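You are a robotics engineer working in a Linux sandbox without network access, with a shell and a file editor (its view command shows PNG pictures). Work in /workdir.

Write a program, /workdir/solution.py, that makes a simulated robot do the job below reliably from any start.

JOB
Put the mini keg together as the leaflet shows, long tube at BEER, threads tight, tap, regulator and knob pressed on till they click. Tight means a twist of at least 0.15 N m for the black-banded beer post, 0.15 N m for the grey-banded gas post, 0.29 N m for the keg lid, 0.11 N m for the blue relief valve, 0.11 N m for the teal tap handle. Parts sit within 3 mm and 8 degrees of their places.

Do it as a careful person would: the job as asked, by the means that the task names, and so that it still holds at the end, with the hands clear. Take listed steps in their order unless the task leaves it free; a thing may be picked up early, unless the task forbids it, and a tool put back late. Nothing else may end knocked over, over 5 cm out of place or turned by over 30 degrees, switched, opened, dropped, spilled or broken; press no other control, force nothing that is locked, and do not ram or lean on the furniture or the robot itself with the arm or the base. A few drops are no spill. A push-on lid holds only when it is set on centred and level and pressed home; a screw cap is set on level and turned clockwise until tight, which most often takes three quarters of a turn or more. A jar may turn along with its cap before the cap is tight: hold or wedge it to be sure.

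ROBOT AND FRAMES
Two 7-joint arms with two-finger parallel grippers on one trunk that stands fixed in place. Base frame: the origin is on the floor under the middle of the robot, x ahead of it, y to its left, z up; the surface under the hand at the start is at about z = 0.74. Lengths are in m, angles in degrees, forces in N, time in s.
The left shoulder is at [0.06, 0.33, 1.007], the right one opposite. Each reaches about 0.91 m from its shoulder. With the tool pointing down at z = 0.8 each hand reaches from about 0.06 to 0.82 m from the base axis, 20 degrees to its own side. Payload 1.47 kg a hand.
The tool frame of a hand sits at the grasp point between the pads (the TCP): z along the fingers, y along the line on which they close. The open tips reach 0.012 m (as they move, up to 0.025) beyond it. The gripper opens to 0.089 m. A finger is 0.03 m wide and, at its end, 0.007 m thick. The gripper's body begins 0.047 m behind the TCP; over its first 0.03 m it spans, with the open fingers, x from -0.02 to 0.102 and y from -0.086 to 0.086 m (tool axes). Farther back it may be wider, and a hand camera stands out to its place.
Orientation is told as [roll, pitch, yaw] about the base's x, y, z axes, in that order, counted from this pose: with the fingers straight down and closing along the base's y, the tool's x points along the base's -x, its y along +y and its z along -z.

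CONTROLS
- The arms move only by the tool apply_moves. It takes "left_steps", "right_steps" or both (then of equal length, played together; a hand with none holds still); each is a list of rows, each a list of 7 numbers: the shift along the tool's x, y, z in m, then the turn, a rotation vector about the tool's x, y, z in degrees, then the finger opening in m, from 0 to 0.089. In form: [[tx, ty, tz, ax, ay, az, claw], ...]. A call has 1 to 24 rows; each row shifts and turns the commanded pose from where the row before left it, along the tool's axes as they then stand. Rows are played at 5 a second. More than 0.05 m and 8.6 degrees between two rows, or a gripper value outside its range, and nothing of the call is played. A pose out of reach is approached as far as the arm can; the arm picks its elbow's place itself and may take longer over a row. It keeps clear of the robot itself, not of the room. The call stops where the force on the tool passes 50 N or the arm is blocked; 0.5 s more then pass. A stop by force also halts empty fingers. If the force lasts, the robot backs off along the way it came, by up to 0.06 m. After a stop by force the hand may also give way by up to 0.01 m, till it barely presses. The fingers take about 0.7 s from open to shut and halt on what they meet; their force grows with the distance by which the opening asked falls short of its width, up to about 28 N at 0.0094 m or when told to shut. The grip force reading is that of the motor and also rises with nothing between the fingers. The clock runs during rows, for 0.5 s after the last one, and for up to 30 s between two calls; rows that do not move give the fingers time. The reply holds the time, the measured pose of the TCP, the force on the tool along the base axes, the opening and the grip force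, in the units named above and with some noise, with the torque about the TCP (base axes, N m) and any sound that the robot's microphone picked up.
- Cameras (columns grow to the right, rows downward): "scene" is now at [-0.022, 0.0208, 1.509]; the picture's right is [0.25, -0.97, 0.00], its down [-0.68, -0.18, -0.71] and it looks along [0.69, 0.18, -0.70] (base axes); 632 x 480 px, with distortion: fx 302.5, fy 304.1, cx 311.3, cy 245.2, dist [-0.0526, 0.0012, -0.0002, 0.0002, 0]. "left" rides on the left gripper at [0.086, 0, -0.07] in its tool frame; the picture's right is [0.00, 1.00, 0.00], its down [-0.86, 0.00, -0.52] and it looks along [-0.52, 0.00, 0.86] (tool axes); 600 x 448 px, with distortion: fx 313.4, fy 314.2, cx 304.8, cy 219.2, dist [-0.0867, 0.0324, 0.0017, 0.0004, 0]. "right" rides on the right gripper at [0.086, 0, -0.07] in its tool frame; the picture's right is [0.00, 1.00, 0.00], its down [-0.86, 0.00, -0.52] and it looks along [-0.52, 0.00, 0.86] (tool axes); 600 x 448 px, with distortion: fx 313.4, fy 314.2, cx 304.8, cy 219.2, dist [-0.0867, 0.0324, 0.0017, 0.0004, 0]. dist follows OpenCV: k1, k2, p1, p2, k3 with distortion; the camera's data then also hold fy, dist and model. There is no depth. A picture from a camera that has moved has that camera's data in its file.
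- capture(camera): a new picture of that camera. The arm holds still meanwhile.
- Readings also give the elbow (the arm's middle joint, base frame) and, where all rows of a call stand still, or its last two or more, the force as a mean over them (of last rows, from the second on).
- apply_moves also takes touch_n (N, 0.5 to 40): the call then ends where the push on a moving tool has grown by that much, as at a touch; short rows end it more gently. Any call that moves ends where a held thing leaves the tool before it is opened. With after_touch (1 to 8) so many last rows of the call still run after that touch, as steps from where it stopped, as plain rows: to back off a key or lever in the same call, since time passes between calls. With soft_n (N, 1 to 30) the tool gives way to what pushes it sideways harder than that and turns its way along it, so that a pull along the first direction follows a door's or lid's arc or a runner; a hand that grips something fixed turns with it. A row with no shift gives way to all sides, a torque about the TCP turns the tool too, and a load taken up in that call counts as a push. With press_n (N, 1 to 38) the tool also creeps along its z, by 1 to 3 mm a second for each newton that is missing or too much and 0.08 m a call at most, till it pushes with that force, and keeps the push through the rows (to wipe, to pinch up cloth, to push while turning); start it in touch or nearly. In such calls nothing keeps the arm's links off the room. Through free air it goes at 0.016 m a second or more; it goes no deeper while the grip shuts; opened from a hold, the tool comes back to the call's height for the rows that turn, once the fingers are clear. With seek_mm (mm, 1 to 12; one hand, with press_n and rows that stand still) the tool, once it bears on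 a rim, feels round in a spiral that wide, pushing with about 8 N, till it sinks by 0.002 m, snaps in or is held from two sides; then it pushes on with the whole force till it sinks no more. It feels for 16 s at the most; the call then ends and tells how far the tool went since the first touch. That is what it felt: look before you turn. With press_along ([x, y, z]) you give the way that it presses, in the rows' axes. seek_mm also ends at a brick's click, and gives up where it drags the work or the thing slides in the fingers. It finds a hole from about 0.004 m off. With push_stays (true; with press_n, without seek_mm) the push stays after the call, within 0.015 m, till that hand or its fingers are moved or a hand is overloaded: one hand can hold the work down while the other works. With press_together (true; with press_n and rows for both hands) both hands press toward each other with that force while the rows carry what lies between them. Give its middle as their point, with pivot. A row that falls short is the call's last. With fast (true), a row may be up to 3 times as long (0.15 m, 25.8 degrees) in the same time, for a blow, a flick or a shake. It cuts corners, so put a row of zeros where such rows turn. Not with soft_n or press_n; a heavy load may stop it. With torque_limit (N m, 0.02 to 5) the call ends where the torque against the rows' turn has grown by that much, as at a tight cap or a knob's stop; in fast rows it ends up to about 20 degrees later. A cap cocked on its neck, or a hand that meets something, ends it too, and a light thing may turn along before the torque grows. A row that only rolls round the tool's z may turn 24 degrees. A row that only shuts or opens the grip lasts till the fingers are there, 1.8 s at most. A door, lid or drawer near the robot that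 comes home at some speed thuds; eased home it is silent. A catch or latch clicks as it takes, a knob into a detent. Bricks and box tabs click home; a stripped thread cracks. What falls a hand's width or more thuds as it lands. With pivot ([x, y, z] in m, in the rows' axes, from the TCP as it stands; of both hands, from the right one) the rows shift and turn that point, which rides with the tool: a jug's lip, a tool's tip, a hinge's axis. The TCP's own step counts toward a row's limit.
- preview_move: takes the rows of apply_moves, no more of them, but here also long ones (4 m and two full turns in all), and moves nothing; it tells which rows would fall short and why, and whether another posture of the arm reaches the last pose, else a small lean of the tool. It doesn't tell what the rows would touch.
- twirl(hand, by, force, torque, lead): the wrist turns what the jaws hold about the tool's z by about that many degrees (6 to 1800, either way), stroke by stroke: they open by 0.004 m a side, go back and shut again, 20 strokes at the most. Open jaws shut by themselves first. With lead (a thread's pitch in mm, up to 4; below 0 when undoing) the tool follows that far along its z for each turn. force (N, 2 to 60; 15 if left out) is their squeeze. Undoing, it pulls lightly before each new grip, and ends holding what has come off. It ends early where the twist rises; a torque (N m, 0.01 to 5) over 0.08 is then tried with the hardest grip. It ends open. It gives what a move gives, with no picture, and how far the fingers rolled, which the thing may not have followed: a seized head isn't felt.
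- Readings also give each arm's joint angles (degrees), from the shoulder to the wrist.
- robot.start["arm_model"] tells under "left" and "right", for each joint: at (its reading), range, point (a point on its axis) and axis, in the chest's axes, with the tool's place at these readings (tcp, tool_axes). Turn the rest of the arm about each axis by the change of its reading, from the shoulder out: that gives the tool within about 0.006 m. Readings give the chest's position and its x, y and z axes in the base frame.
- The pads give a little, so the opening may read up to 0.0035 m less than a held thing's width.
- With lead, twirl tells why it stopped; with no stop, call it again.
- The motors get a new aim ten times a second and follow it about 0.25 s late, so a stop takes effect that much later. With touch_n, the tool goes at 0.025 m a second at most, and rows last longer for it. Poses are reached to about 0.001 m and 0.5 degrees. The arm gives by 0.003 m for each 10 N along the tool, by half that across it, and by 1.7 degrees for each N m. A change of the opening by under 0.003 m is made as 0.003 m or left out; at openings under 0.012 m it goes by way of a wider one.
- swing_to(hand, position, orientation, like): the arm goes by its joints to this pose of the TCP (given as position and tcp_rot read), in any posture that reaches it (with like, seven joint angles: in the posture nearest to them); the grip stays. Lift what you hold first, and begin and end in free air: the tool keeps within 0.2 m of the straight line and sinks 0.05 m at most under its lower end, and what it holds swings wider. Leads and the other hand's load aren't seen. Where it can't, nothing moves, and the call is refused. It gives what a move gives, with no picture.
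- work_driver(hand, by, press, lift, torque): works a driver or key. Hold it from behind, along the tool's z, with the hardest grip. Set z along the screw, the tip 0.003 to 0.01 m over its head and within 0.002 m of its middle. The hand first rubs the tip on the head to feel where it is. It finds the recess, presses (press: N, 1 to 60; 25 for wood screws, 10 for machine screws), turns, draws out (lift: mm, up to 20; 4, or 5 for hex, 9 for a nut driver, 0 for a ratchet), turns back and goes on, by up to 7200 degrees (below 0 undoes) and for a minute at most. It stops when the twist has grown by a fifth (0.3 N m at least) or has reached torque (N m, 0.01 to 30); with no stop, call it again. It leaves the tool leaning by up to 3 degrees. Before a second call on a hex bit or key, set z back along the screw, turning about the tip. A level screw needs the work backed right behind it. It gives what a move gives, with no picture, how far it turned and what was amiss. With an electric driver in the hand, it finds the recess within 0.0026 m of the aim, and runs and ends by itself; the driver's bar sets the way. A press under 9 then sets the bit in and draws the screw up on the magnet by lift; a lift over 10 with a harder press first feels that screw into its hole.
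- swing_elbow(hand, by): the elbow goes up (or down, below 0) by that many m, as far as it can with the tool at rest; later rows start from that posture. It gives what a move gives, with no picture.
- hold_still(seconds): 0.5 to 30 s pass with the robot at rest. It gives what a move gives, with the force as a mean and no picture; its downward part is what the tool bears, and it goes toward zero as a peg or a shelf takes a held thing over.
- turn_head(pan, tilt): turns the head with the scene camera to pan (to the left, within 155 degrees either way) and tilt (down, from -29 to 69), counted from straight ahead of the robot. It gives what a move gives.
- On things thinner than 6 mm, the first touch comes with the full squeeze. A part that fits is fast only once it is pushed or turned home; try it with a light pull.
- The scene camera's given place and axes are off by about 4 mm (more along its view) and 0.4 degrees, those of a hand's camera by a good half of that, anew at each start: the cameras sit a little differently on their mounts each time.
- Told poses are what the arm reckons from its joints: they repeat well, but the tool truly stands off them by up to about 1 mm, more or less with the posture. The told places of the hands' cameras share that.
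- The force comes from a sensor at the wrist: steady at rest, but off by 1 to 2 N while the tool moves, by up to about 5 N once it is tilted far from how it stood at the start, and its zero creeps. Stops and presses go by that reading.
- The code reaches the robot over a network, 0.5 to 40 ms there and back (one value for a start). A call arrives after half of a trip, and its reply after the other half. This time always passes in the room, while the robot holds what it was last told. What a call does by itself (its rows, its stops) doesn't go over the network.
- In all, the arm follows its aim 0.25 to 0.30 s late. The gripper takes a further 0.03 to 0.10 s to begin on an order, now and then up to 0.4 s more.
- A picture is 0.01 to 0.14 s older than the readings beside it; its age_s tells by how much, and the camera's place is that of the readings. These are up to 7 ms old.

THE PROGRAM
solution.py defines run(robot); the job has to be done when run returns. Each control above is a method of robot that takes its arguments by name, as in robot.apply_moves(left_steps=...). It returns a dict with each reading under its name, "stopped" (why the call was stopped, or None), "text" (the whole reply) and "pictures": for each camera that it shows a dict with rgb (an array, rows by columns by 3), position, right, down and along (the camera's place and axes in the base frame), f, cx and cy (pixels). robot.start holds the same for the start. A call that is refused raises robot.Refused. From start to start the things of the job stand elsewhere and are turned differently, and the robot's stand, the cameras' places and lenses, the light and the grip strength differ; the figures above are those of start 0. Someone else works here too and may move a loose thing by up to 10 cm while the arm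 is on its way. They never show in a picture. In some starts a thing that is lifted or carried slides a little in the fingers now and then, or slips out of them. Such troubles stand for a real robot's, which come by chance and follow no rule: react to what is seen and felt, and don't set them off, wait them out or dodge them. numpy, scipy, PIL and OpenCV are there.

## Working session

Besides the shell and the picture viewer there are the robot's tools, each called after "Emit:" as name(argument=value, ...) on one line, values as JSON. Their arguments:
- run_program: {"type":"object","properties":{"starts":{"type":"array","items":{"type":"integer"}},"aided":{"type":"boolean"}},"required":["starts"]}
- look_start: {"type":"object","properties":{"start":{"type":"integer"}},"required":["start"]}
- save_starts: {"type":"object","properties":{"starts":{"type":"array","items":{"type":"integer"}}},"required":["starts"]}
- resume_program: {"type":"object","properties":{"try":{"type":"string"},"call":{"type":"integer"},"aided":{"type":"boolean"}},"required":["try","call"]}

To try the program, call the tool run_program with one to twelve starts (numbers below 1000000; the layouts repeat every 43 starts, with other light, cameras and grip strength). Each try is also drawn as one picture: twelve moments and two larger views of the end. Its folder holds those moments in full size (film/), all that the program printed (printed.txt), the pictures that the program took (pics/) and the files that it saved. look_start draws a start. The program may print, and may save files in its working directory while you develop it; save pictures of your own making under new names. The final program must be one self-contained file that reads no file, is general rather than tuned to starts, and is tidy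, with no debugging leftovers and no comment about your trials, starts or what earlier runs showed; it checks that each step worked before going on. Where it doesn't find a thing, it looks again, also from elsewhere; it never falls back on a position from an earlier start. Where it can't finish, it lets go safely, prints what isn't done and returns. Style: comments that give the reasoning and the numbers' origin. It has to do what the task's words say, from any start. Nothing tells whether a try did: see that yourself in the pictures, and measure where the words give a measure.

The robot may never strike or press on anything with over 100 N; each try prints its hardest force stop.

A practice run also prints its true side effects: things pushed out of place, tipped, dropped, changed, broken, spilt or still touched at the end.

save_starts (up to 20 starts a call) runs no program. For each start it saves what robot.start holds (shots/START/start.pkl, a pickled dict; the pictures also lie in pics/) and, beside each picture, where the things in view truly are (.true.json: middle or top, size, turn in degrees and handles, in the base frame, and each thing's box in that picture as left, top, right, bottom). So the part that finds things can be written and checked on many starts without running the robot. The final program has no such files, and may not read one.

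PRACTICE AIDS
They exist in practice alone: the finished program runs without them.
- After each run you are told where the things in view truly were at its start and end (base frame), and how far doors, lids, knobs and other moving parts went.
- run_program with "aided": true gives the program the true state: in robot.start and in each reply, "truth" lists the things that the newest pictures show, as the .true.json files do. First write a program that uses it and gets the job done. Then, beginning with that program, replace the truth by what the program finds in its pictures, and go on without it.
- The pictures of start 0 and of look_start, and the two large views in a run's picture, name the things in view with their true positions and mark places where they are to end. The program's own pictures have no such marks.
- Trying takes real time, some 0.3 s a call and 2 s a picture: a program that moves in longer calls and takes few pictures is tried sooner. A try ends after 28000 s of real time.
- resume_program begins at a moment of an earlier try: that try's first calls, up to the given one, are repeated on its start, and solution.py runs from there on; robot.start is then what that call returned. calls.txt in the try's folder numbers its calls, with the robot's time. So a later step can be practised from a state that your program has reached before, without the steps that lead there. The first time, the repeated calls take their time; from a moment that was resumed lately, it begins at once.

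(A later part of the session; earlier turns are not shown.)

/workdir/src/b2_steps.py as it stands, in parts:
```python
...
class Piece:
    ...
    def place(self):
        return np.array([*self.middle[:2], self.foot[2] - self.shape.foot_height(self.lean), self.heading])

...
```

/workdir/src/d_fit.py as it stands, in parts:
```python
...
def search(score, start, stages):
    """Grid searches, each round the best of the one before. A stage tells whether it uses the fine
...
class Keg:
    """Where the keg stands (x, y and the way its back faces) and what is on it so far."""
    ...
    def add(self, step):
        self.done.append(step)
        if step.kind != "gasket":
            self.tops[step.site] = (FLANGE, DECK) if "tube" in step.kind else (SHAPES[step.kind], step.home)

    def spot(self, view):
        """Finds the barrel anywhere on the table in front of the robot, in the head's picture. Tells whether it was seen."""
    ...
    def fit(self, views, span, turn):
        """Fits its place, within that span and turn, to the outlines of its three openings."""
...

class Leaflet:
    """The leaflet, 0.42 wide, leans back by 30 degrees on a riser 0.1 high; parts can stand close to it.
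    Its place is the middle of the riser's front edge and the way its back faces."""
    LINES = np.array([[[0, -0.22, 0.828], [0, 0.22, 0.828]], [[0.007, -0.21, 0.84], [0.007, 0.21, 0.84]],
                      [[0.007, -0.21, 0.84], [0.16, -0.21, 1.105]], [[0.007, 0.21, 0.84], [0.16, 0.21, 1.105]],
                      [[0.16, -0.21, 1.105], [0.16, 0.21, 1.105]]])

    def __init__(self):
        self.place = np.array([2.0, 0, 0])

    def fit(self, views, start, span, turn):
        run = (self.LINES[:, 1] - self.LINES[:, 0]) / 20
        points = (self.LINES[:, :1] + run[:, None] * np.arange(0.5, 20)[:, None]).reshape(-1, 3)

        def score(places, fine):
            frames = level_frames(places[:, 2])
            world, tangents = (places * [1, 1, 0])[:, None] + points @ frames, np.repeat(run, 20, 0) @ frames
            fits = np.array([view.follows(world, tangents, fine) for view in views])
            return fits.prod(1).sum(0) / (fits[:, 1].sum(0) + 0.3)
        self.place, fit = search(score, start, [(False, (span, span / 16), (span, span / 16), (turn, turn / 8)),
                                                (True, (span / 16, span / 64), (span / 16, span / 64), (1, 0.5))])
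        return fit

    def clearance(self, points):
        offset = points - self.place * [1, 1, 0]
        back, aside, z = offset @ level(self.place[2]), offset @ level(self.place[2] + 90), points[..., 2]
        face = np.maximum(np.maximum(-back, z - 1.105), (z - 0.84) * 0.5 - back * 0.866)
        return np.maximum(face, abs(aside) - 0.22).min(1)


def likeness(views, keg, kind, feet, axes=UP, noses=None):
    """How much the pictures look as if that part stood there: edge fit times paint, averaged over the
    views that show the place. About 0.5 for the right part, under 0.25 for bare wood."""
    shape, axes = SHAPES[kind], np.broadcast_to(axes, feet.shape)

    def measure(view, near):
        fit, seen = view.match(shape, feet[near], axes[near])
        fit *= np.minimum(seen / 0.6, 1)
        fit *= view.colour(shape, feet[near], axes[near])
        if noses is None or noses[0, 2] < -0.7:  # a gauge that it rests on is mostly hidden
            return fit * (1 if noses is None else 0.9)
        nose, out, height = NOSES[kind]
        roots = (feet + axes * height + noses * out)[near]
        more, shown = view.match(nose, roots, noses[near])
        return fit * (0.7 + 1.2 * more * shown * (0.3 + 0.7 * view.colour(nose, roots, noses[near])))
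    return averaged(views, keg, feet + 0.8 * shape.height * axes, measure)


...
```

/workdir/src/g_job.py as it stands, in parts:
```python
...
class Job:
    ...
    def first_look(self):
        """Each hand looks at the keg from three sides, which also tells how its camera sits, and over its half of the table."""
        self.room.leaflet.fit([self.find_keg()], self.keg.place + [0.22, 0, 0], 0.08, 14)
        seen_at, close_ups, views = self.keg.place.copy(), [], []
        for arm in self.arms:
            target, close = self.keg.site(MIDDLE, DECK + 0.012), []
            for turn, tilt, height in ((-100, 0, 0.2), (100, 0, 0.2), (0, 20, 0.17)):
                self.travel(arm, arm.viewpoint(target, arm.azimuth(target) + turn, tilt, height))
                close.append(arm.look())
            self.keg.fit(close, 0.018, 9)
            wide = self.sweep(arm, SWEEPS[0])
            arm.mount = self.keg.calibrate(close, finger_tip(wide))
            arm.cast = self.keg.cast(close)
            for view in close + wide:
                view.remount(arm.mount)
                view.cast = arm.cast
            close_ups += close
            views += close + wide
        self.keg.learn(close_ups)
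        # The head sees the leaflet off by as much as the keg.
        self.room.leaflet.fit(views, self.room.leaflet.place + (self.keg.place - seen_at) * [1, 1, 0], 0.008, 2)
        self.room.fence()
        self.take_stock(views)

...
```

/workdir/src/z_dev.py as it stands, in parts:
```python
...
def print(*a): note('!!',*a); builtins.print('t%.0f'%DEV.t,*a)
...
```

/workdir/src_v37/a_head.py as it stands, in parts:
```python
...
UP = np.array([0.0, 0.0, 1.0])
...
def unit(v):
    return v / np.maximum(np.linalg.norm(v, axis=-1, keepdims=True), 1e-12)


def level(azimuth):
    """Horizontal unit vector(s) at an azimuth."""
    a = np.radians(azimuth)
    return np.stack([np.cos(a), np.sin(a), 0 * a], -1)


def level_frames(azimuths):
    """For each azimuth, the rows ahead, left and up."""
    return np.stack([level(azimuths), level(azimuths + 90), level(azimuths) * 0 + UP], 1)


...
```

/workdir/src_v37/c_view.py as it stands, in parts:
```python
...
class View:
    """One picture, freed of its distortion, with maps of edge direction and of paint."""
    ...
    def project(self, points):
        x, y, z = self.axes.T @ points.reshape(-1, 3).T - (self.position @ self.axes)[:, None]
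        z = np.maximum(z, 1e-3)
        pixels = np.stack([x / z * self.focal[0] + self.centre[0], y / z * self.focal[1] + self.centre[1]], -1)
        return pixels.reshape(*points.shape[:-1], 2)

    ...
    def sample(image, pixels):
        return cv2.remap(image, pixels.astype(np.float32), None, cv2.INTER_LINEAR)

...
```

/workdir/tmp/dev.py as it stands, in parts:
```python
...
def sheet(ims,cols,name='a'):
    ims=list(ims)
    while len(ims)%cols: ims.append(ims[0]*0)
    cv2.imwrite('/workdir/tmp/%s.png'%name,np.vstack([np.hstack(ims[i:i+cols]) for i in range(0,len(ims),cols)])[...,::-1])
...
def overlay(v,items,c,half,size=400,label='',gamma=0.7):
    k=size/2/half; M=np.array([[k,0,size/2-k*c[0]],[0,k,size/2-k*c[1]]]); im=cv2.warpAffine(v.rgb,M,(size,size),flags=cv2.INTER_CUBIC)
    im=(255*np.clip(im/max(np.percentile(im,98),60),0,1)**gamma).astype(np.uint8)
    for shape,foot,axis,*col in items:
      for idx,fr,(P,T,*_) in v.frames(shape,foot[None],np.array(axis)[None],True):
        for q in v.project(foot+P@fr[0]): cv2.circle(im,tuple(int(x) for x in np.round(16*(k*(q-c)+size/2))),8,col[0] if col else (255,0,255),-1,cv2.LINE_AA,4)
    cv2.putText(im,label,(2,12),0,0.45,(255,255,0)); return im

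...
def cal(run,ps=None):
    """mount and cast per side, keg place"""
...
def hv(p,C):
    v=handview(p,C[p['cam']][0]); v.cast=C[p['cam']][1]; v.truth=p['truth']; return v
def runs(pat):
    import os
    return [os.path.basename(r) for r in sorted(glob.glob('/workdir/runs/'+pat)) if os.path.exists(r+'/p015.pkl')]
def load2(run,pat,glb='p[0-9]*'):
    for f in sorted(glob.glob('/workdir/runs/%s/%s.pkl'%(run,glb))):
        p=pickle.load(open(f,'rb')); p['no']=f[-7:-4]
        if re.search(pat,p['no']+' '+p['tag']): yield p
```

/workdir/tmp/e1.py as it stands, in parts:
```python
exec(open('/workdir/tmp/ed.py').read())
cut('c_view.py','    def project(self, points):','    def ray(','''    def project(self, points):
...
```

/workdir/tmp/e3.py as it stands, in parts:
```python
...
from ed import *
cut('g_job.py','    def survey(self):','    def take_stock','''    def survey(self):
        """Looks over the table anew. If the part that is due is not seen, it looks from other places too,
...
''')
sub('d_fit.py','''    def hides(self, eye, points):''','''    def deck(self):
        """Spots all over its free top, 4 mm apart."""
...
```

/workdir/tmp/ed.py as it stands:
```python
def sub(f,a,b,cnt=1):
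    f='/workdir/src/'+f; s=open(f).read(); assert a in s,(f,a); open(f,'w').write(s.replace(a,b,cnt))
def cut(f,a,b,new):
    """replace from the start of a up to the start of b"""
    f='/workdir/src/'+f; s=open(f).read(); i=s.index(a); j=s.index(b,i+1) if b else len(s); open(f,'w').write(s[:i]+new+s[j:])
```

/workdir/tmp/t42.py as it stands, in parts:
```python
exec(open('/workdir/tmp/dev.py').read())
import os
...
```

```bash
cd /workdir && for s in 61 62 63 65 66 67; do echo "--- $s"; awk '/DROP gasket/{f=1} /FAILED gasket/{f=0} f' runs/039_start$s/log.txt | grep "^== plan\|^stock" | cut -c1-75 | awk '{print}' | sed "s/, ('lid.*//" | uniq | head -12; done; awk '/DROP gasket/{f=1} /FAILED gasket/{f=0} f' runs/039_start67/log.txt | grep -v "sweep\| fly \|^stock" | cut -c1-200 | tail -22
```

```text
--- 61
stock [('gasket', [0.627, 0.43, 0.74], 0)
== plan gasket left cost 2.5 tilt 0 width 10 pick [  0.6418   0.449    0.76
== plan gasket left cost 29.0 tilt 0 width 0 pick [  0.6182   0.4137   0.78
== plan gasket left cost 29.1 tilt 0 width 0 pick [  0.6029   0.4293   0.78
== plan gasket left cost 29.0 tilt 0 width 0 pick [  0.6471   0.4417   0.78
== plan gasket left cost 29.0 tilt 0 width 0 pick [  0.6083   0.4197   0.78
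== plan gasket left cost 29.0 tilt 0 width 0 pick [  0.6029   0.4113   0.78
== plan gasket left cost 29.0 tilt 0 width 0 pick [  0.6008   0.4167   0.78
== plan gasket left cost 29.1 tilt 0 width 0 pick [  0.5956   0.4235   0.78
stock [('gasket', [0.514, 0.431, 0.74], 0)
== plan gasket left cost 2.8 tilt 0 width 10 pick [  0.5291   0.4503   0.76
== plan gasket left cost 29.0 tilt 0 width 0 pick [  0.4969   0.4218   0.78
--- 62
stock [('gasket', [0.629, 0.381, 0.74], 0)
== plan gasket left cost 2.5 tilt 0 width 10 pick [  0.641    0.4015   0.76
== plan gasket left cost 29.0 tilt 0 width 0 pick [  0.6117   0.3753   0.78
== plan gasket left cost 29.1 tilt 0 width 0 pick [  0.6361   0.4034   0.78
== plan gasket left cost 29.0 tilt 0 width 0 pick [  0.6162   0.3685   0.78
== plan gasket left cost 29.0 tilt 0 width 0 pick [  0.6075   0.3633   0.78
== plan gasket left cost 29.0 tilt 0 width 0 pick [  0.5999   0.3683   0.78
== plan gasket left cost 29.1 tilt 0 width 0 pick [  0.595    0.3735   0.78
== plan gasket left cost 29.1 tilt 0 width 0 pick [  0.65     0.3748   0.78
stock [('gasket', [0.511, 0.381, 0.74], 0)
== plan gasket left cost 2.8 tilt 0 width 10 pick [  0.5231   0.4015   0.76
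== plan gasket left cost 29.1 tilt 0 width 0 pick [  0.4954   0.3809   0.78
--- 63
stock [('gasket', [0.627, 0.479, 0.74], 0)
== plan gasket left cost 2.8 tilt 0 width 10 pick [  0.639    0.4999   0.76
== plan gasket left cost 29.5 tilt 0 width 0 pick [  0.6155   0.4963   0.78
stock [('gasket', [0.512, 0.479, 0.74], 0)
== plan gasket left cost 2.8 tilt 0 width 10 pick [  0.5238   0.5      0.76
== plan gasket left cost 29.5 tilt 0 width 0 pick [  0.4996   0.4948   0.78
stock [('gasket', [0.614, 0.484, 0.74], 0)
== plan gasket left cost 2.8 tilt 0 width 10 pick [  0.6284   0.5027   0.76
--- 65
stock [('gasket', [0.631, 0.531, 0.74], 0)
== plan gasket left cost 2.8 tilt 0 width 10 pick [  0.6428   0.5516   0.76
== plan gasket left cost 29.3 tilt 0 width 0 pick [  0.6116   0.5391   0.78
== plan gasket left cost 29.2 tilt 0 width 0 pick [  0.6497   0.5233   0.78
== plan gasket left cost 29.7 tilt 0 width 0 pick [  0.6037   0.545    0.78
== plan gasket left cost 29.0 tilt 0 width 0 pick [  0.6365   0.512    0.78
stock [('gasket', [0.51, 0.529, 0.74], 0)
== plan gasket left cost 2.8 tilt 0 width 10 pick [  0.5221   0.5502   0.76
== plan gasket left cost 29.6 tilt 0 width 0 pick [  0.4986   0.5448   0.78
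stock [('gasket', [0.633, 0.531, 0.74], 0)
== plan gasket left cost 2.8 tilt 0 width 10 pick [  0.6453   0.5521   0.76
== plan gasket left cost 29.1 tilt 0 width 0 pick [  0.6127   0.5245   0.78
--- 66
stock [('gasket', [0.629, 0.482, 0.74], 0)
== plan gasket left cost 2.8 tilt 0 width 10 pick [  0.6412   0.5029   0.76
== plan gasket left cost 29.1 tilt 0 width 0 pick [  0.6119   0.4779   0.78
== plan gasket left cost 29.0 tilt 0 width 0 pick [  0.6411   0.4996   0.78
== plan gasket left cost 29.0 tilt 0 width 0 pick [  0.6135   0.4702   0.78
== plan gasket left cost 29.0 tilt 0 width 0 pick [  0.6051   0.464    0.78
== plan gasket left cost 29.1 tilt 0 width 0 pick [  0.5986   0.4714   0.78
== plan gasket left cost 29.1 tilt 0 width 0 pick [  0.652    0.4814   0.78
== plan gasket left cost 29.4 tilt 0 width 0 pick [  0.6025   0.4902   0.78
stock [('gasket', [0.513, 0.481, 0.74], 0)
== plan gasket left cost 2.8 tilt 0 width 10 pick [  0.5251   0.5022   0.76
== plan gasket left cost 29.1 tilt 0 width 0 pick [  0.4964   0.4773   0.78
--- 67
stock [('gasket', [0.629, 0.481, 0.74], 0)
== plan gasket left cost 2.8 tilt 0 width 10 pick [  0.6415   0.5018   0.76
== plan gasket left cost 29.1 tilt 0 width 0 pick [  0.613    0.4801   0.78
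== plan gasket left cost 29.1 tilt 0 width 0 pick [  0.6531   0.4857   0.78
== plan gasket left cost 29.3 tilt 0 width 0 pick [  0.604    0.4855   0.78
== plan gasket left cost 29.1 tilt 0 width 0 pick [  0.6495   0.4793   0.78
== plan gasket left cost 29.5 tilt 0 width 0 pick [  0.6031   0.4928   0.78
== plan gasket left cost 29.1 tilt 0 width 0 pick [  0.6451   0.4797   0.78
== plan gasket left cost 29.5 tilt 0 width 0 pick [  0.6025   0.4946   0.78
stock [('gasket', [0.51, 0.48, 0.74], 0)
== plan gasket left cost 2.8 tilt 0 width 10 pick [  0.5221   0.5005   0.76
== plan gasket left cost 29.7 tilt 0 width 0 pick [  0.5012   0.4992   0.78
      keg [0.552  0.0005 0.1734] err [2.  0.5] yaw -90.0
      TRUE [-10.   22.5  -2. ] tilt 22 yaw -61.0
NOT HOME gasket [-10.   22.5  -2. ] 22
      CHECK gasket None 0
!! NOT SEEN gasket
#286 t485.5 l swing_elbow n0 by=0.3 0.6067 0.3412 1.0224 h-0.1 t22.1 F-0.4,0.4,0.0  g0.0/22 q3=-42 q7=0 
!! LYING gasket [0.542, 0.023, 0.913] 22 MISSED
#304 t515.3 r swing_elbow n0 by=0.3 0.6763 -0.2493 1.0236 h-0.1 t22.1 F0.5,-0.1,-0.6  g0.0/23 q3=20 q7=15 
#310 t523.7 l swing_elbow n0 by=0.3 0.3401 0.5797 1.1000 h30.0 t0.1 F-0.1,0.0,0.2  g0.0/23 q3=-18 q7=-5 
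!! LYING gasket [0.542, 0.023, 0.913] 22 MISSED
#320   pic 082 view_keg gasket
      keg [0.5514 0.0008 0.1734] err [1.4 0.8] yaw -90.0
== plan gasket left cost 30.9 tilt 0 width 0 pick [  0.5504   0.001    0.9451 379.6401   0.    ] place [  0.501    0.2169   0.7851 360.       0.    ]
#322   pic 083 approach gasket
      confirm lying [ 0.9 -0.2  0.2] heading 118 lean 21 -61.0 22
#323 t560.3 l descend n10 touch_=5.0 0.5538 0.0016 0.9444 h27.6 t0.0 F-0.4,0.0,0.5  g22.7/0 q3=121 q7=41 
#324 t561.5 l grasp n1  0.5538 0.0016 0.9443 h27.6 t0.0 F-0.5,0.4,0.4  g10.0/28 q3=121 q7=41 
#325 t562.5 l rise n2  0.5541 0.0028 0.9796 h27.6 t0.0 F0.0,0.3,0.0  g10.0/28 q3=119 q7=42 
#327 t568.2 l lower n7 touch_=6.0 0.5012 0.2173 0.7912 h0.0 t-0.2 F-0.2,0.3,0.2  g10.0/28 q3=56 q7=39 
#328 t570.8 l lower n10 touch_=2.5 0.5011 0.2169 0.7739 h-0.1 t-0.1 F-0.5,0.3,1.3  g10.0/28 q3=53 q7=41 
#329 t571.7 l release n1  0.5011 0.2171 0.7736 h-0.1 t-0.1 F-0.3,0.4,0.5  g20.0/0 q3=53 q7=41 
#330 t572.7 l rise n2  0.5007 0.2171 0.8088 h-0.1 t-0.1 F0.1,0.5,-0.2  g20.0/0 q3=59 q7=36 
```

```bash
cd /workdir && awk '/valve: it is no longer/{f=1} /FAILED valve/{f=0} f' runs/039_start61/log.txt | grep -v "sweep\|^stock" | cut -c1-260 | awk '/== plan/{c=9} c-->0' | head -50
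```

```text
== plan valve right cost 4.8 tilt -20 width 21 pick [  0.7789  -0.2168   0.7761 172.5    -20.    ] place [  0.5314  -0.0461   0.9581  60.     -20.    ]
#422 t733.1 l fly n13 fast=1.0 0.3393 0.5801 1.1006 h30.1 t-0.0 F-0.1,0.8,-0.2  g0.0/22 q3=-24 q7=-3 
#423 t737.5 r fly n20 fast=1.0 0.7851 -0.2092 0.8536 h173.1 t-22.0 F-1.3,-2.8,-0.2  g36.7/1 q3=11 q7=-150 row 20: the force on the tool passed its limit at 50 N (the readings are from after the stop) stops so far: 1, the hardest at 50 N
!! valve: the arm was stopped on its way
#424 t738.5 r let_go n1  0.7853 -0.2073 0.8562 h173.2 t-22.3 F-0.4,-1.6,2.1  g49.9/0 q3=11 q7=-150  stops so far: 1, the hardest at 50 N
#425 t739.6 r rise n3  0.7849 -0.2077 0.8948 h173.2 t-22.4 F0.3,-0.4,0.0  g49.2/0 q3=11 q7=-150  stops so far: 1, the hardest at 50 N
#426 t743.4 r fly n16 fast=1.0 0.4695 -0.0471 1.0361 h0.1 t20.2 F0.2,-0.3,0.0  g0.0/20 q3=12 q7=45  stops so far: 1, the hardest at 50 N
#427   pic 096 view_keg valve
      keg [ 0.5307 -0.0473  0.2142] err [-0.3  0.7] yaw -90.0
== plan valve right cost 16.2 tilt -15 width 0 pick [   0.7822   -0.2158    0.7692 -148.3843  -15.    ] place [  0.3803  -0.3109   0.7692 -15.     -15.    ]
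#445 t772.4 l fly n13 fast=1.0 0.3396 0.5806 1.0994 h29.8 t0.1 F0.0,0.9,0.4  g0.0/22 q3=-23 q7=-4  stops so far: 1, the hardest at 50 N
#446 t777.4 r fly n17 fast=1.0 0.7936 -0.2195 0.8584 h-148.2 t-19.3 F-2.9,-1.6,3.1  g35.2/1 q3=-10 q7=144 row 17: the arm was blocked stops so far: 2, the hardest at 50 N
!! valve: the arm was stopped on its way
#447 t778.8 r let_go n1  0.7937 -0.2194 0.8582 h-148.3 t-19.4 F0.0,-0.4,0.1  g46.8/0 q3=-10 q7=144  stops so far: 2, the hardest at 50 N
#448 t779.9 r rise n3  0.7934 -0.2185 0.8951 h-148.2 t-18.9 F0.0,-0.2,-0.1  g46.8/0 q3=-11 q7=145  stops so far: 2, the hardest at 50 N
#449 t783.3 r fly n14 fast=1.0 0.4697 -0.0489 1.0367 h-0.0 t20.1 F0.2,-0.1,0.0  g0.0/20 q3=7 q7=46  stops so far: 2, the hardest at 50 N
#450   pic 105 view_keg valve
      keg [ 0.5308 -0.0476  0.2142] err [-0.2  0.4] yaw -90.0
== plan valve right cost 12.8 tilt -127 width 21 pick [  0.7791  -0.2295   0.7708 262.4809 -35.    ] place [  0.4681   0.2227   0.7708 315.     -35.    ]
#468 t812.4 l fly n13 fast=1.0 0.3399 0.5801 1.1011 h29.9 t-0.1 F0.1,0.9,0.1  g0.0/22 q3=-22 q7=-4  stops so far: 2, the hardest at 50 N
#469 t817.3 r fly n17 fast=1.0 0.7771 -0.2300 0.8008 h-97.5 t-35.1 F-0.5,0.4,0.0  g34.8/0 q3=-12 q7=76  stops so far: 2, the hardest at 50 N
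#470 t818.1 r swing_elbow n0 by=0.3 0.7771 -0.2301 0.7995 h-97.5 t-35.1 F-0.7,0.4,0.2  g34.8/0 q3=-12 q7=76  stops so far: 2, the hardest at 50 N
#471 t820.3 r fly n3  0.7811 -0.2296 0.8113 h-97.5 t-35.0 F-0.6,0.7,0.2  g34.8/0 q3=-12 q7=77  stops so far: 2, the hardest at 50 N
!! valve: the arm fell short
#472 t821.2 r let_go n1  0.7802 -0.2292 0.8108 h-97.4 t-35.1 F-3.1,0.5,-0.2  g46.4/0 q3=-12 q7=77  stops so far: 2, the hardest at 50 N
#473 t822.4 r rise n3  0.7793 -0.2327 0.8452 h-98.0 t-34.3 F-2.0,-2.6,-6.6  g46.4/0 q3=-13 q7=80  stops so far: 2, the hardest at 50 N
#474 t825.5 r fly n13 fast=1.0 0.4668 -0.0482 1.0374 h0.1 t21.0 F0.0,-0.6,-0.1  g0.0/22 q3=-9 q7=49  stops so far: 2, the hardest at 50 N
```

```bash
cd /workdir && grep "^stock" runs/039_start61/log.txt | sed 's/.*keg/keg/' | uniq; cat > tmp/t90.py <<'E'
exec(open('/workdir/tmp/dev.py').read())
run=sys.argv[1]; C=cal(run,list(load2(run,'','p0[01]*'))); ims=[]
for no in sys.argv[2:]:
    p=next(load2(run,'','p'+no)); v=hv(p,C) if p['cam']!='scene' else View(p); L=Leaflet(); L.place=next(load2(run,'','p020'))['leaflet']
    im=cv2.resize(v.rgb.clip(0,255).astype(np.uint8),(600,448)); k=np.array([600,448])/v.rgb.shape[1::-1]
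    for a,b in L.LINES:
        P=np.linspace(a,b,30)@level_frames(L.place[2:])[0]+L.place*[1,1,0]
        for q in v.project(P)*k: cv2.circle(im,tuple(int(x) for x in q.clip(-1e4,1e4)),1,(255,0,255),-1)
    cv2.putText(im,no+' '+p['tag'],(2,12),0,0.45,(255,255,0)); ims.append(im)
sheet(ims,2)
E
grep -n "pic 0\(7[5-9]\|8\|9\)" runs/039_start61/log.txt | cut -c1-50 | tr '\n' ';'; python3 tmp/t90.py 039_start61 001 005 088 087
```

```text
keg [ 0.5501 -0.0492  0.3042] leaflet [0.8064 0.0003 1.75  ]
keg [ 0.5497 -0.049  -0.1458] leaflet [0.8064 0.0003 1.75  ]
keg [ 0.5503 -0.0493  0.4542] leaflet [0.8064 0.0003 1.75  ]
keg [ 0.5503 -0.0492  0.3342] leaflet [0.8064 0.0003 1.75  ]
keg [ 0.5307 -0.0474  0.2142] leaflet [0.8064 0.0003 1.75  ]
keg [ 0.5307 -0.0473  0.2142] leaflet [0.8064 0.0003 1.75  ]
keg [ 0.5308 -0.0476  0.2142] leaflet [0.8064 0.0003 1.75  ]
keg [ 0.531  -0.0472  0.2142] leaflet [0.8064 0.0003 1.75  ]
keg [ 0.5308 -0.0472  0.2142] leaflet [0.8064 0.0003 1.75  ]
370:#279   pic 075 sweep gasket;377:#283   pic 076 approach gasket;382:#287   pic 077 view_keg gasket;399:#300   pic 078 view_keg lid;404:#303   pic 079 approach lid;410:#308   pic 080 sight lid;424:#319   pic 081 view_keg lid;427:#321   pic 082 sight lid;430:#323   pic 083 sight lid;445:#335   pic 084 approach lid;511:#397   pic 085 view_keg lid;517:#399   pic 086 approach valve;522:#403   pic 087 view_keg valve;526:#405   pic 088 sweep valve;528:#407   pic 089 sweep valve;530:#409   pic 090 sweep valve;532:#411   pic 091 sweep valve;536:#415   pic 092 sweep valve;538:#417   pic 093 sweep valve;540:#419   pic 094 sweep valve;542:#421   pic 095 sweep valve;552:#427   pic 096 view_keg valve;556:#429   pic 097 sweep valve;558:#431   pic 098 sweep valve;560:#433   pic 099 sweep valve;
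```

View /workdir/tmp/a.png

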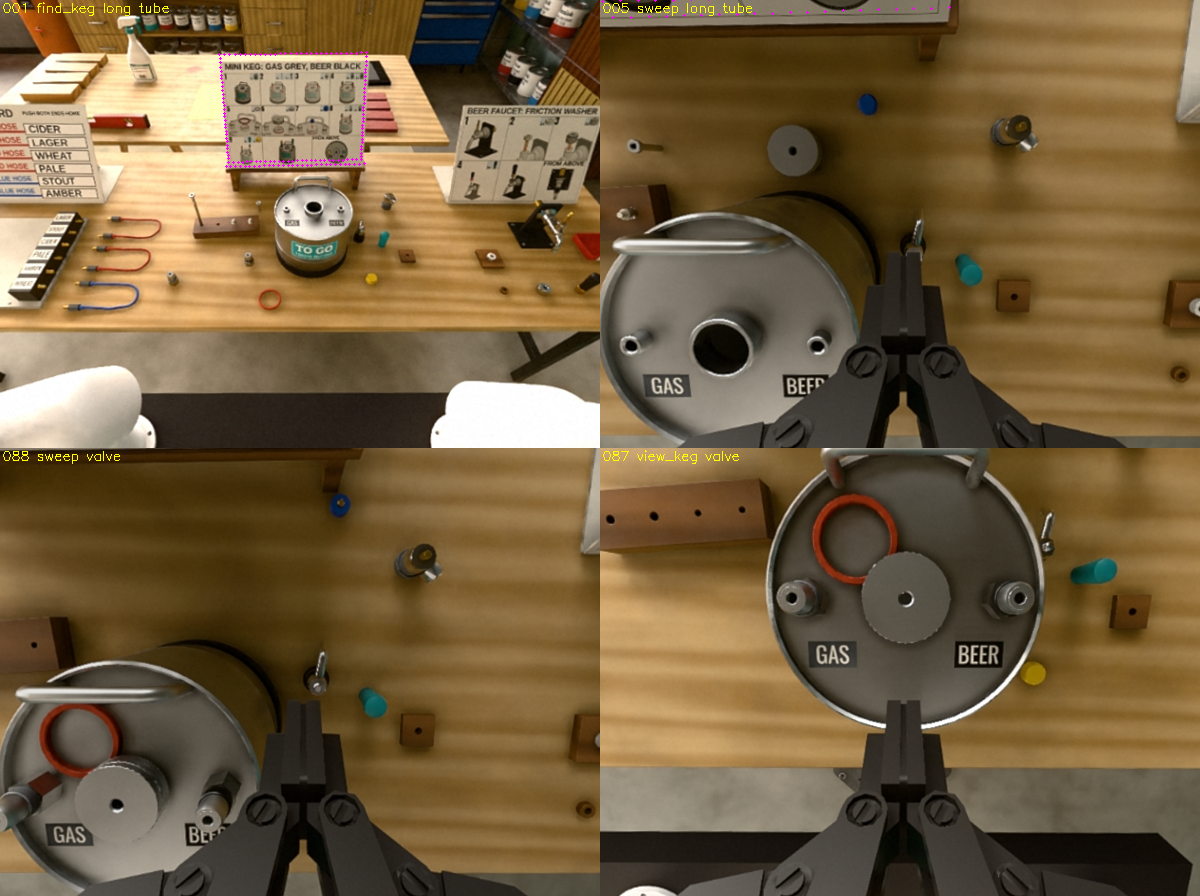

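```bash
cd /workdir && for f in runs/03[5-9]*/log.txt; do echo -n "$(echo $f | cut -d/ -f2) "; grep -m1 "^stock" $f | sed 's/.*keg/keg/' | tr -d '[]' | awk '{printf "kx %.2f ky %.2f lx %.3f ly %.3f a %.1f\n",$2,$3,$6,$7,$8}'; done | sort -k8 -n | column -c 200; cat > tmp/t91.py <<'E'
exec(open('/workdir/tmp/dev.py').read())
ims=[]
for run in sum([runs(a) for a in sys.argv[1:]],[]):
    ps=list(load2(run,'','p0[01]*')); C=cal(run,ps); L=Leaflet(); L.place=ps[16]['leaflet']
    for p in (ps[4],ps[11]):
        v=hv(p,C); im=(255*(v.rgb/255).clip(0,1)**0.7).astype(np.uint8)
        for a,b in L.LINES:
            P=np.linspace(a,b,40)@level_frames(L.place[2:])[0]+L.place*[1,1,0]
            for q in v.project(P): cv2.circle(im,tuple(int(x) for x in q.clip(-1e4,1e4)),1,(255,0,255),-1)
        im=im[:110].copy(); cv2.putText(im,run,(2,105),0,0.45,(255,255,0)); ims.append(im)
sheet(ims,2)
E
python3 tmp/t91.py '039*'
```

```text
bash: column: command not found
```

View /workdir/tmp/a.png

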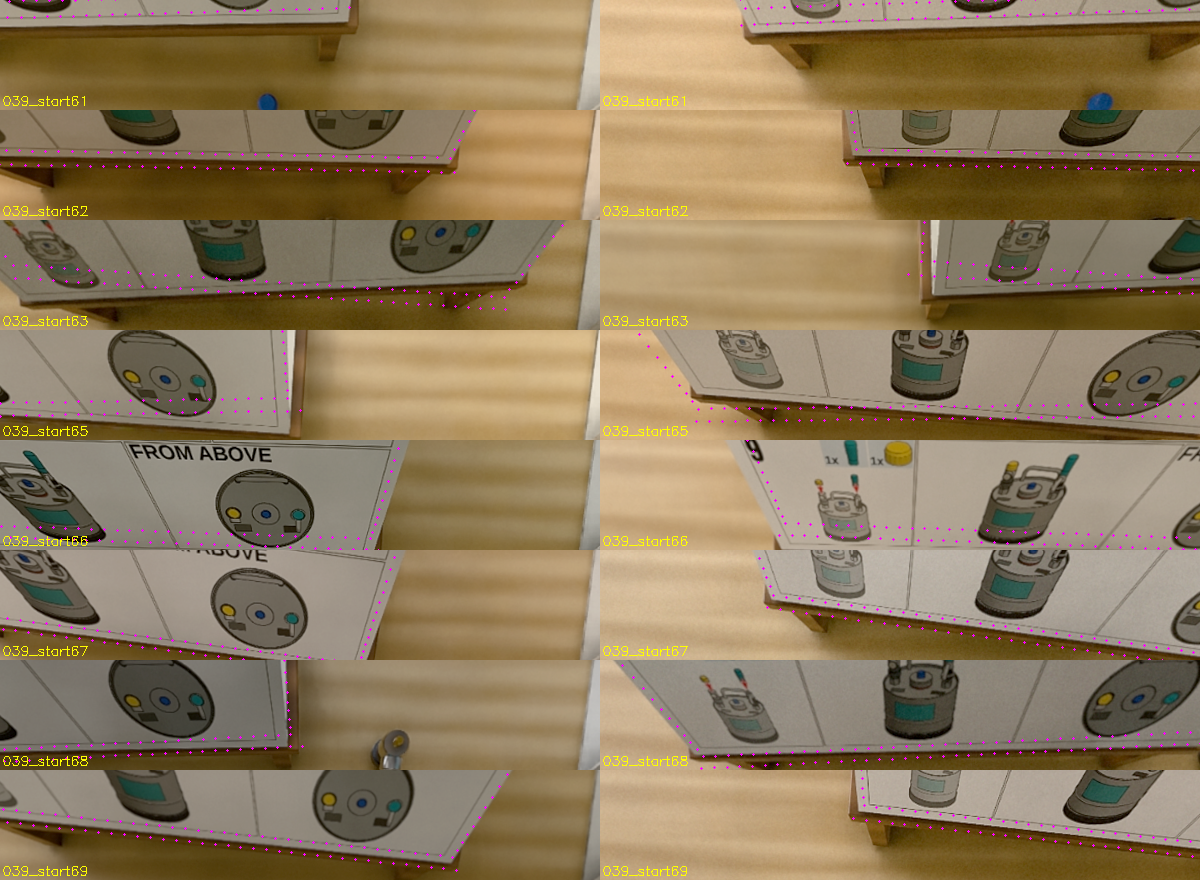

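```bash
cd /workdir && cat > tmp/t92.py <<'E'
exec(open('/workdir/tmp/dev.py').read())
ims=[]
for run in sum([runs(a) for a in sys.argv[1:]],[]):
    ps=list(load2(run,'','p0[01]*')); L=Leaflet(); v=View(ps[0]); k=Keg(); k.spot(v); f=L.fit([v],k.place+[0.22,0,0],0.08,14)
    print(run,'keg',k.place,'scene fit',L.place,'%.2f'%f,'final',ps[16]['leaflet'])
    c=v.project(np.array([k.place[0]+0.27,k.place[1],0.93])); half=120; size=400; s=size/2/half
    im=overlay(v,[],c,half,size,run,0.9)
    for a,b in L.LINES:
        P=np.linspace(a,b,20)@level_frames(L.place[2:])[0]+L.place*[1,1,0]
        for q in v.project(P): cv2.circle(im,tuple(int(x) for x in (s*(q-c)+size/2).clip(-1e4,1e4)),1,(255,0,255),-1)
    ims.append(im)
sheet(ims,4)
E
python3 tmp/t92.py '039*'
```

```text
039_start61 keg [ 0.54  -0.044  0.   ] scene fit [ 0.795  -0.0015  1.25  ] 0.42 final [0.8064 0.0003 1.75  ]
039_start62 keg [ 0.553 -0.101  0.   ] scene fit [ 0.778  -0.1423 -0.5   ] 0.52 final [ 0.773  -0.1408 -1.    ]
039_start63 keg [ 0.548 -0.008  0.   ] scene fit [ 0.7605 -0.093  -4.75  ] 0.32 final [ 0.7605 -0.0924 -3.5   ]
039_start65 keg [0.549 0.052 0.   ] scene fit [ 0.7552  0.137  -0.5   ] 0.39 final [0.7481 0.1432 0.75  ]
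039_start66 keg [0.547 0.006 0.   ] scene fit [ 0.7345  0.0285 -1.    ] 0.39 final [ 0.7365  0.0229 -2.    ]
039_start67 keg [0.547 0.007 0.   ] scene fit [ 0.742  0.037 -6.25 ] 0.37 final [ 0.7449  0.0317 -7.25  ]
039_start68 keg [0.546 0.004 0.   ] scene fit [0.736  0.0878 5.75  ] 0.32 final [0.74   0.0914 2.75  ]
039_start69 keg [0.656 0.    0.   ] scene fit [ 0.871  -0.0462 -5.75  ] 0.36 final [ 0.8603 -0.0464 -5.75  ]
```

View /workdir/tmp/a.png

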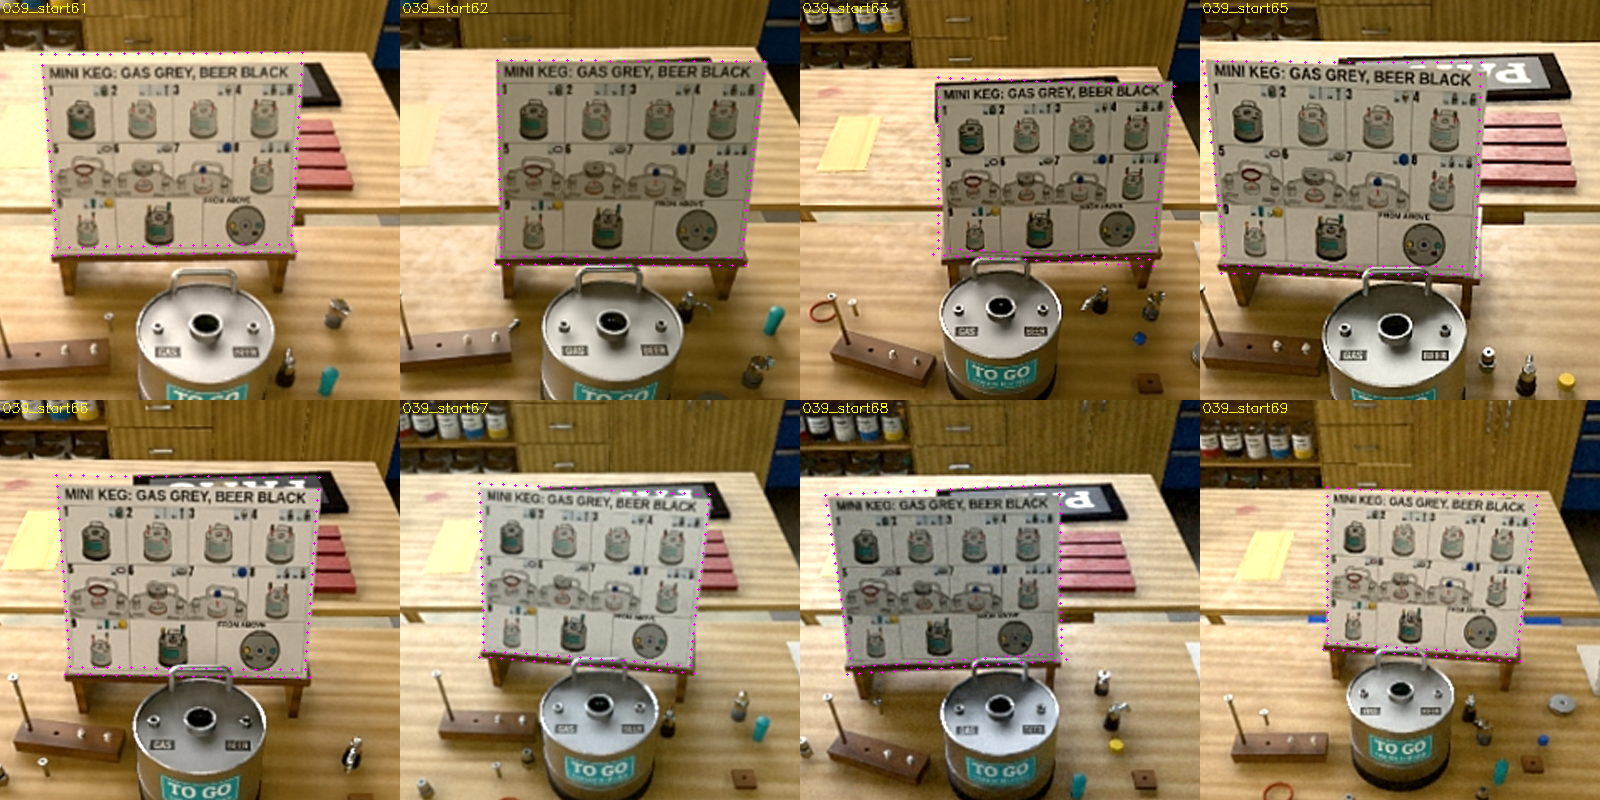

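```bash
cd /workdir && cat > tmp/t93.py <<'E'
exec(open('/workdir/tmp/dev.py').read())
def sheet_of(g):
    w,z0,lean,L=g; a=np.radians(lean)
    return np.array([[0,-w,z0],[0,w,z0],[L*np.sin(a),w,z0+L*np.cos(a)],[L*np.sin(a),-w,z0+L*np.cos(a)]])
def lscore(views,places,S,margin):
    run=np.roll(S,-1,0)-S; edge=(S+run*np.arange(0.025,1,0.05)[:,None,None]); inward=unit(np.roll(run,-1,0))
    fr=level_frames(places[:,2]); tot=0
    for v in views:
        P=[v.project((places*[1,1,0])[:,None]+(edge+s*margin*inward).reshape(-1,3)@fr) for s in (1,-1)]
        pale=v.tint[...,1]-v.tint[...,0]
        tot=tot+((v.sample(pale,P[0])-v.sample(pale,P[1])).clip(-.4,.4)*v.sample(v.open,P[0])*v.sample(v.open,P[1])).sum(1)
    return tot
G=np.array([0.21,0.84,30,0.306]); data=[]
for run in sum([runs(a) for a in sys.argv[1:]],[]):
    ps=list(load2(run,'','p0[01]*')); C=cal(run,ps); sc=View(ps[0]); k=Keg(); k.spot(sc); vs=[hv(p,C) for p in ps[1:15]]
    t0=time.time()
    a,f=search(lambda P,fine:lscore([sc],P,sheet_of(G),0.012),k.place+[0.22,0,0],[(False,(0.08,0.008),(0.14,0.008),(12,2))])
    b,f2=search(lambda P,fine:lscore(vs,P,sheet_of(G),0.003 if fine else 0.006),a+(C['keg']-k.place)*[1,1,0],[(False,(0.03,0.005),(0.025,0.005),(6,1.5)),(True,(0.005,0.001),(0.005,0.001),(1.5,0.5))])
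    print(run,a,'%.0f'%f,b,'%.0f'%f2,'rel',(b-C['keg']).round(3),'old',ps[16]['leaflet'],'%.1fs'%(time.time()-t0)); data.append((vs,b,sc))
for i,(name,vals) in enumerate((('w',np.arange(0.204,0.221,0.002)),('z0',np.arange(0.825,0.856,0.005)),('lean',np.arange(22,37,2)))):
    out=[]
    for x in vals:
        g=G.copy(); g[i]=x
        out.append(sum(search(lambda P,fine:lscore(vs,P,sheet_of(g),0.002),b,[(True,(0.008,0.001),(0.003,0.001),(0.5,0.5))])[1] for vs,b,sc in data))
    print(name,dict(zip(vals.round(3).tolist(),np.round(out).tolist()))); G[i]=vals[np.argmax(out)]
E
python3 tmp/t93.py '039*'
```

```text
039_start61 [ 0.784 -0.004  0.   ] 20 [0.7911 0.0038 1.    ] 28 rel [0.241 0.053 0.696] old [0.8064 0.0003 1.75  ] 0.2s
039_start62 [ 0.797 -0.141 -4.   ] 14 [ 0.774  -0.1372 -1.    ] 35 rel [ 0.224 -0.038 -1.169] old [ 0.773  -0.1408 -1.    ] 0.2s
039_start63 [ 0.792 -0.104 -8.   ] 15 [ 0.761  -0.0994 -0.5   ] 23 rel [ 0.211 -0.1   -0.829] old [ 0.7605 -0.0924 -3.5   ] 0.2s
039_start65 [ 0.753  0.132 -2.   ] 13 [ 0.7473  0.1403 -4.5   ] 39 rel [ 0.197  0.09  -4.757] old [0.7481 0.1432 0.75  ] 0.2s
039_start66 [0.719 0.014 2.   ] 21 [ 0.7261  0.0189 -1.    ] 42 rel [ 0.176  0.018 -0.968] old [ 0.7365  0.0229 -2.    ] 0.2s
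039_start67 [ 0.751  0.031 -4.   ] 20 [ 0.747   0.0306 -7.5   ] 43 rel [ 0.196  0.03  -7.673] old [ 0.7449  0.0317 -7.25  ] 0.2s
039_start68 [0.742 0.1   2.   ] 17 [0.742  0.0934 1.5   ] 41 rel [0.192 0.092 1.449] old [0.74   0.0914 2.75  ] 0.2s
039_start69 [ 0.876 -0.048 -4.   ] 23 [ 0.8608 -0.0429 -6.    ] 37 rel [ 0.211 -0.043 -5.895] old [ 0.8603 -0.0464 -5.75  ] 0.2s
w {0.204: 262.0, 0.206: 266.0, 0.208: 273.0, 0.21: 277.0, 0.212: 283.0, 0.214: 279.0, 0.216: 270.0, 0.218: 264.0, 0.22: 258.0}
z0 {0.825: 154.0, 0.83: 220.0, 0.835: 257.0, 0.84: 283.0, 0.845: 271.0, 0.85: 253.0, 0.855: 181.0}
lean {22: 275.0, 24: 278.0, 26: 281.0, 28: 283.0, 30: 283.0, 32: 283.0, 34: 282.0, 36: 281.0}
```

```bash
cd /workdir && python3 - <<'E'
exec(open('tmp/ed.py').read())
cut('d_fit.py','class Leaflet:','def likeness(','''class Leaflet:
    """The leaflet leans back by 30 degrees on a riser 0.1 high, which stands out 10 mm before and beside it;
    parts can stand close to that. Its place is the middle of its lower edge and the way its back faces."""
    CORNERS = np.array([[0, -0.212, 0.84], [0, 0.212, 0.84], [0.153, 0.212, 1.105], [0.153, -0.212, 1.105]])

    def __init__(self):
        self.place = np.array([2.0, 0, 0])

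    def fit(self, views, start, span, step):
        """Fits its place to where the pale sheet borders on wood: by the tints a step inside and outside its edges."""
        sides = np.roll(self.CORNERS, -1, 0) - self.CORNERS
        edges, inward = self.CORNERS + sides * np.arange(0.025, 1, 0.05)[:, None, None], unit(np.roll(sides, -1, 0))

        def contrast(view, inner, outer):
            pale = view.tint[..., 1] - view.tint[..., 0]
            shown = view.sample(view.open, inner) * view.sample(view.open, outer)
            return ((view.sample(pale, inner) - view.sample(pale, outer)).clip(-0.4, 0.4) * shown).sum(1)

        def score(places, fine):
            margins = np.array([1, -1])[:, None, None, None] * inward * (step / 2 if fine else step)
            points = (places * [1, 1, 0])[:, None] + (edges + margins).reshape(2, 1, -1, 3) @ level_frames(places[:, 2])
            return sum(contrast(view, *view.project(points)) for view in views)
        self.place, _ = search(score, start, [(False, (span, step), (span, step), (12, 1.5)),
                                              (True, (step, step / 5), (step, step / 5), (1.5, 0.5))])

    def clearance(self, points):
        offset = points - self.place * [1, 1, 0]
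        back, aside, z = offset @ level(self.place[2]) + 0.01, offset @ level(self.place[2] + 90), points[..., 2]
        face = np.maximum(np.maximum(-back, z - 1.105), (z - 0.84) * 0.5 - back * 0.866)
        return np.maximum(face, abs(aside) - 0.222).min(1)


''')
sub('g_job.py','self.keg.place + [0.22, 0, 0], 0.08, 14)','self.keg.place + [0.22, 0, 0], 0.14, 0.01)')
sub('g_job.py','''        seen_at, close_ups, views = self.keg.place.copy(), [], []''','''        close_ups, views = [], []''')
sub('g_job.py','''        # The head sees the leaflet off by as much as the keg.
        self.room.leaflet.fit(views, self.room.leaflet.place + (self.keg.place - seen_at) * [1, 1, 0], 0.008, 2)
''','''        self.room.leaflet.fit(views, self.room.leaflet.place * [1, 1, 0], 0.05, 0.005)
''')
E
cat > tmp/t91.py <<'E'
exec(open('/workdir/tmp/dev.py').read())
ims=[]; seen=set()
for run in sum([runs(a) for a in sys.argv[1:]],[]):
    ps=list(load2(run,'','p0[01]*')); C=cal(run,ps); L=Leaflet(); sc=View(ps[0]); k=Keg(); k.spot(sc); vs=[hv(p,C) for p in ps[1:15]]
    L.fit([sc],k.place+[0.22,0,0],0.14,0.01); a=L.place; L.fit(vs,a*[1,1,0],0.05,0.005)
    lay=int(run.split('start')[1])%43
    print(run,lay,'head off',(a-L.place).round(3),'rel',(L.place-C['keg']).round(3),'old off',(ps[16]['leaflet']+[0.007,0,0]-L.place).round(3))
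    if lay in seen: continue
    seen.add(lay)
    for v in (vs[3],vs[10]):
        im=(255*(v.rgb/255).clip(0,1)**0.7).astype(np.uint8); S=L.CORNERS
        for a,b,col in [(S[i],S[(i+1)%4],(255,0,255)) for i in range(4)]+[([-0.01,-0.222,0.835],[-0.01,0.222,0.835],(0,255,0))]:
            P=np.linspace(a,b,40)@level_frames(L.place[2:])[0]+L.place*[1,1,0]
            for q in v.project(P): cv2.circle(im,tuple(int(x) for x in q.clip(-1e4,1e4)),1,col,-1)
        y=int(np.clip(v.project(L.place*[1,1,0]+0.84*UP)[1]-50,0,300)); im=im[y:y+100].copy(); cv2.putText(im,run,(2,95),0,0.45,(255,255,0)); ims.append(im)
sheet(ims[:20],2)
E
python3 tmp/t91.py '039*' '03[5678]*'
```

```text
039_start61 18 head off [-0.012  0.014 -2.5  ] rel [0.242 0.043 0.696] old off [0.021 0.006 0.75 ]
039_start62 19 head off [ 0.008  0.001 -0.5  ] rel [ 0.225 -0.041 -1.169] old off [ 0.005 -0.001  0.   ]
039_start63 20 head off [ 0.003 -0.009 -0.5  ] rel [ 0.211 -0.102  1.671] old off [ 0.007  0.009 -5.5  ]
039_start65 22 head off [ 0.001 -0.007  2.5  ] rel [ 0.198  0.091 -4.757] old off [0.007 0.002 5.25 ]
039_start66 23 head off [ 0.007 -0.001  2.5  ] rel [ 0.176  0.022 -0.968] old off [ 0.017 -0.    -1.   ]
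039_start67 24 head off [-0.004  0.002  3.   ] rel [ 0.196  0.028 -7.673] old off [0.005 0.003 0.25 ]
039_start68 25 head off [-0.006  0.004  1.   ] rel [0.192 0.093 1.449] old off [ 0.005 -0.003  1.25 ]
039_start69 26 head off [ 0.01  -0.003  1.   ] rel [ 0.212 -0.045 -5.395] old off [ 0.005 -0.001 -0.25 ]
035_start0 0 head off [-0.003 -0.003  0.5  ] rel [ 0.242 -0.028  0.888] old off [ 0.006  0.009 -0.5  ]
035_start19 19 head off [ 0.055 -0.047  0.   ] rel [ 0.237 -0.072  4.563] old off [-0.007  0.031 -6.   ]
035_start25 25 head off [ 0.045  0.014 -6.   ] rel [0.249 0.066 6.405] old off [-0.054  0.024 -5.25 ]
035_start27 27 head off [ 0.022  0.01  -0.5  ] rel [ 0.237  0.047 -0.934] old off [ 0.007 -0.004 -0.5  ]
035_start28 28 head off [-0.009  0.007  0.   ] rel [ 0.232 -0.003  1.531] old off [ 0.005 -0.008  0.25 ]
035_start29 29 head off [0.005 0.006 0.5  ] rel [0.238 0.005 2.022] old off [ 0.005  0.008 -0.25 ]
035_start30 30 head off [0.    0.004 1.   ] rel [ 0.21  -0.086  1.453] old off [0.004 0.001 0.25 ]
035_start31 31 head off [ 0.02  -0.026 -1.5  ] rel [0.218 0.016 3.155] old off [ 0.005 -0.003 -0.25 ]
036_start44 1 head off [ 0.025 -0.005  1.   ] rel [ 0.247 -0.017 -0.15 ] old off [ 0.007  0.008 -0.5  ]Traceback (most recent call last):
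  File "/workdir/tmp/t91.py", line 7, in <module>
    print(run,lay,'head off',(a-L.place).round(3),'rel',(L.place-C['keg']).round(3),'old off',(ps[16]['leaflet']+[0.007,0,0]-L.place).round(3))
                                                                                               ~~^^^^
IndexError: list index out of range
```

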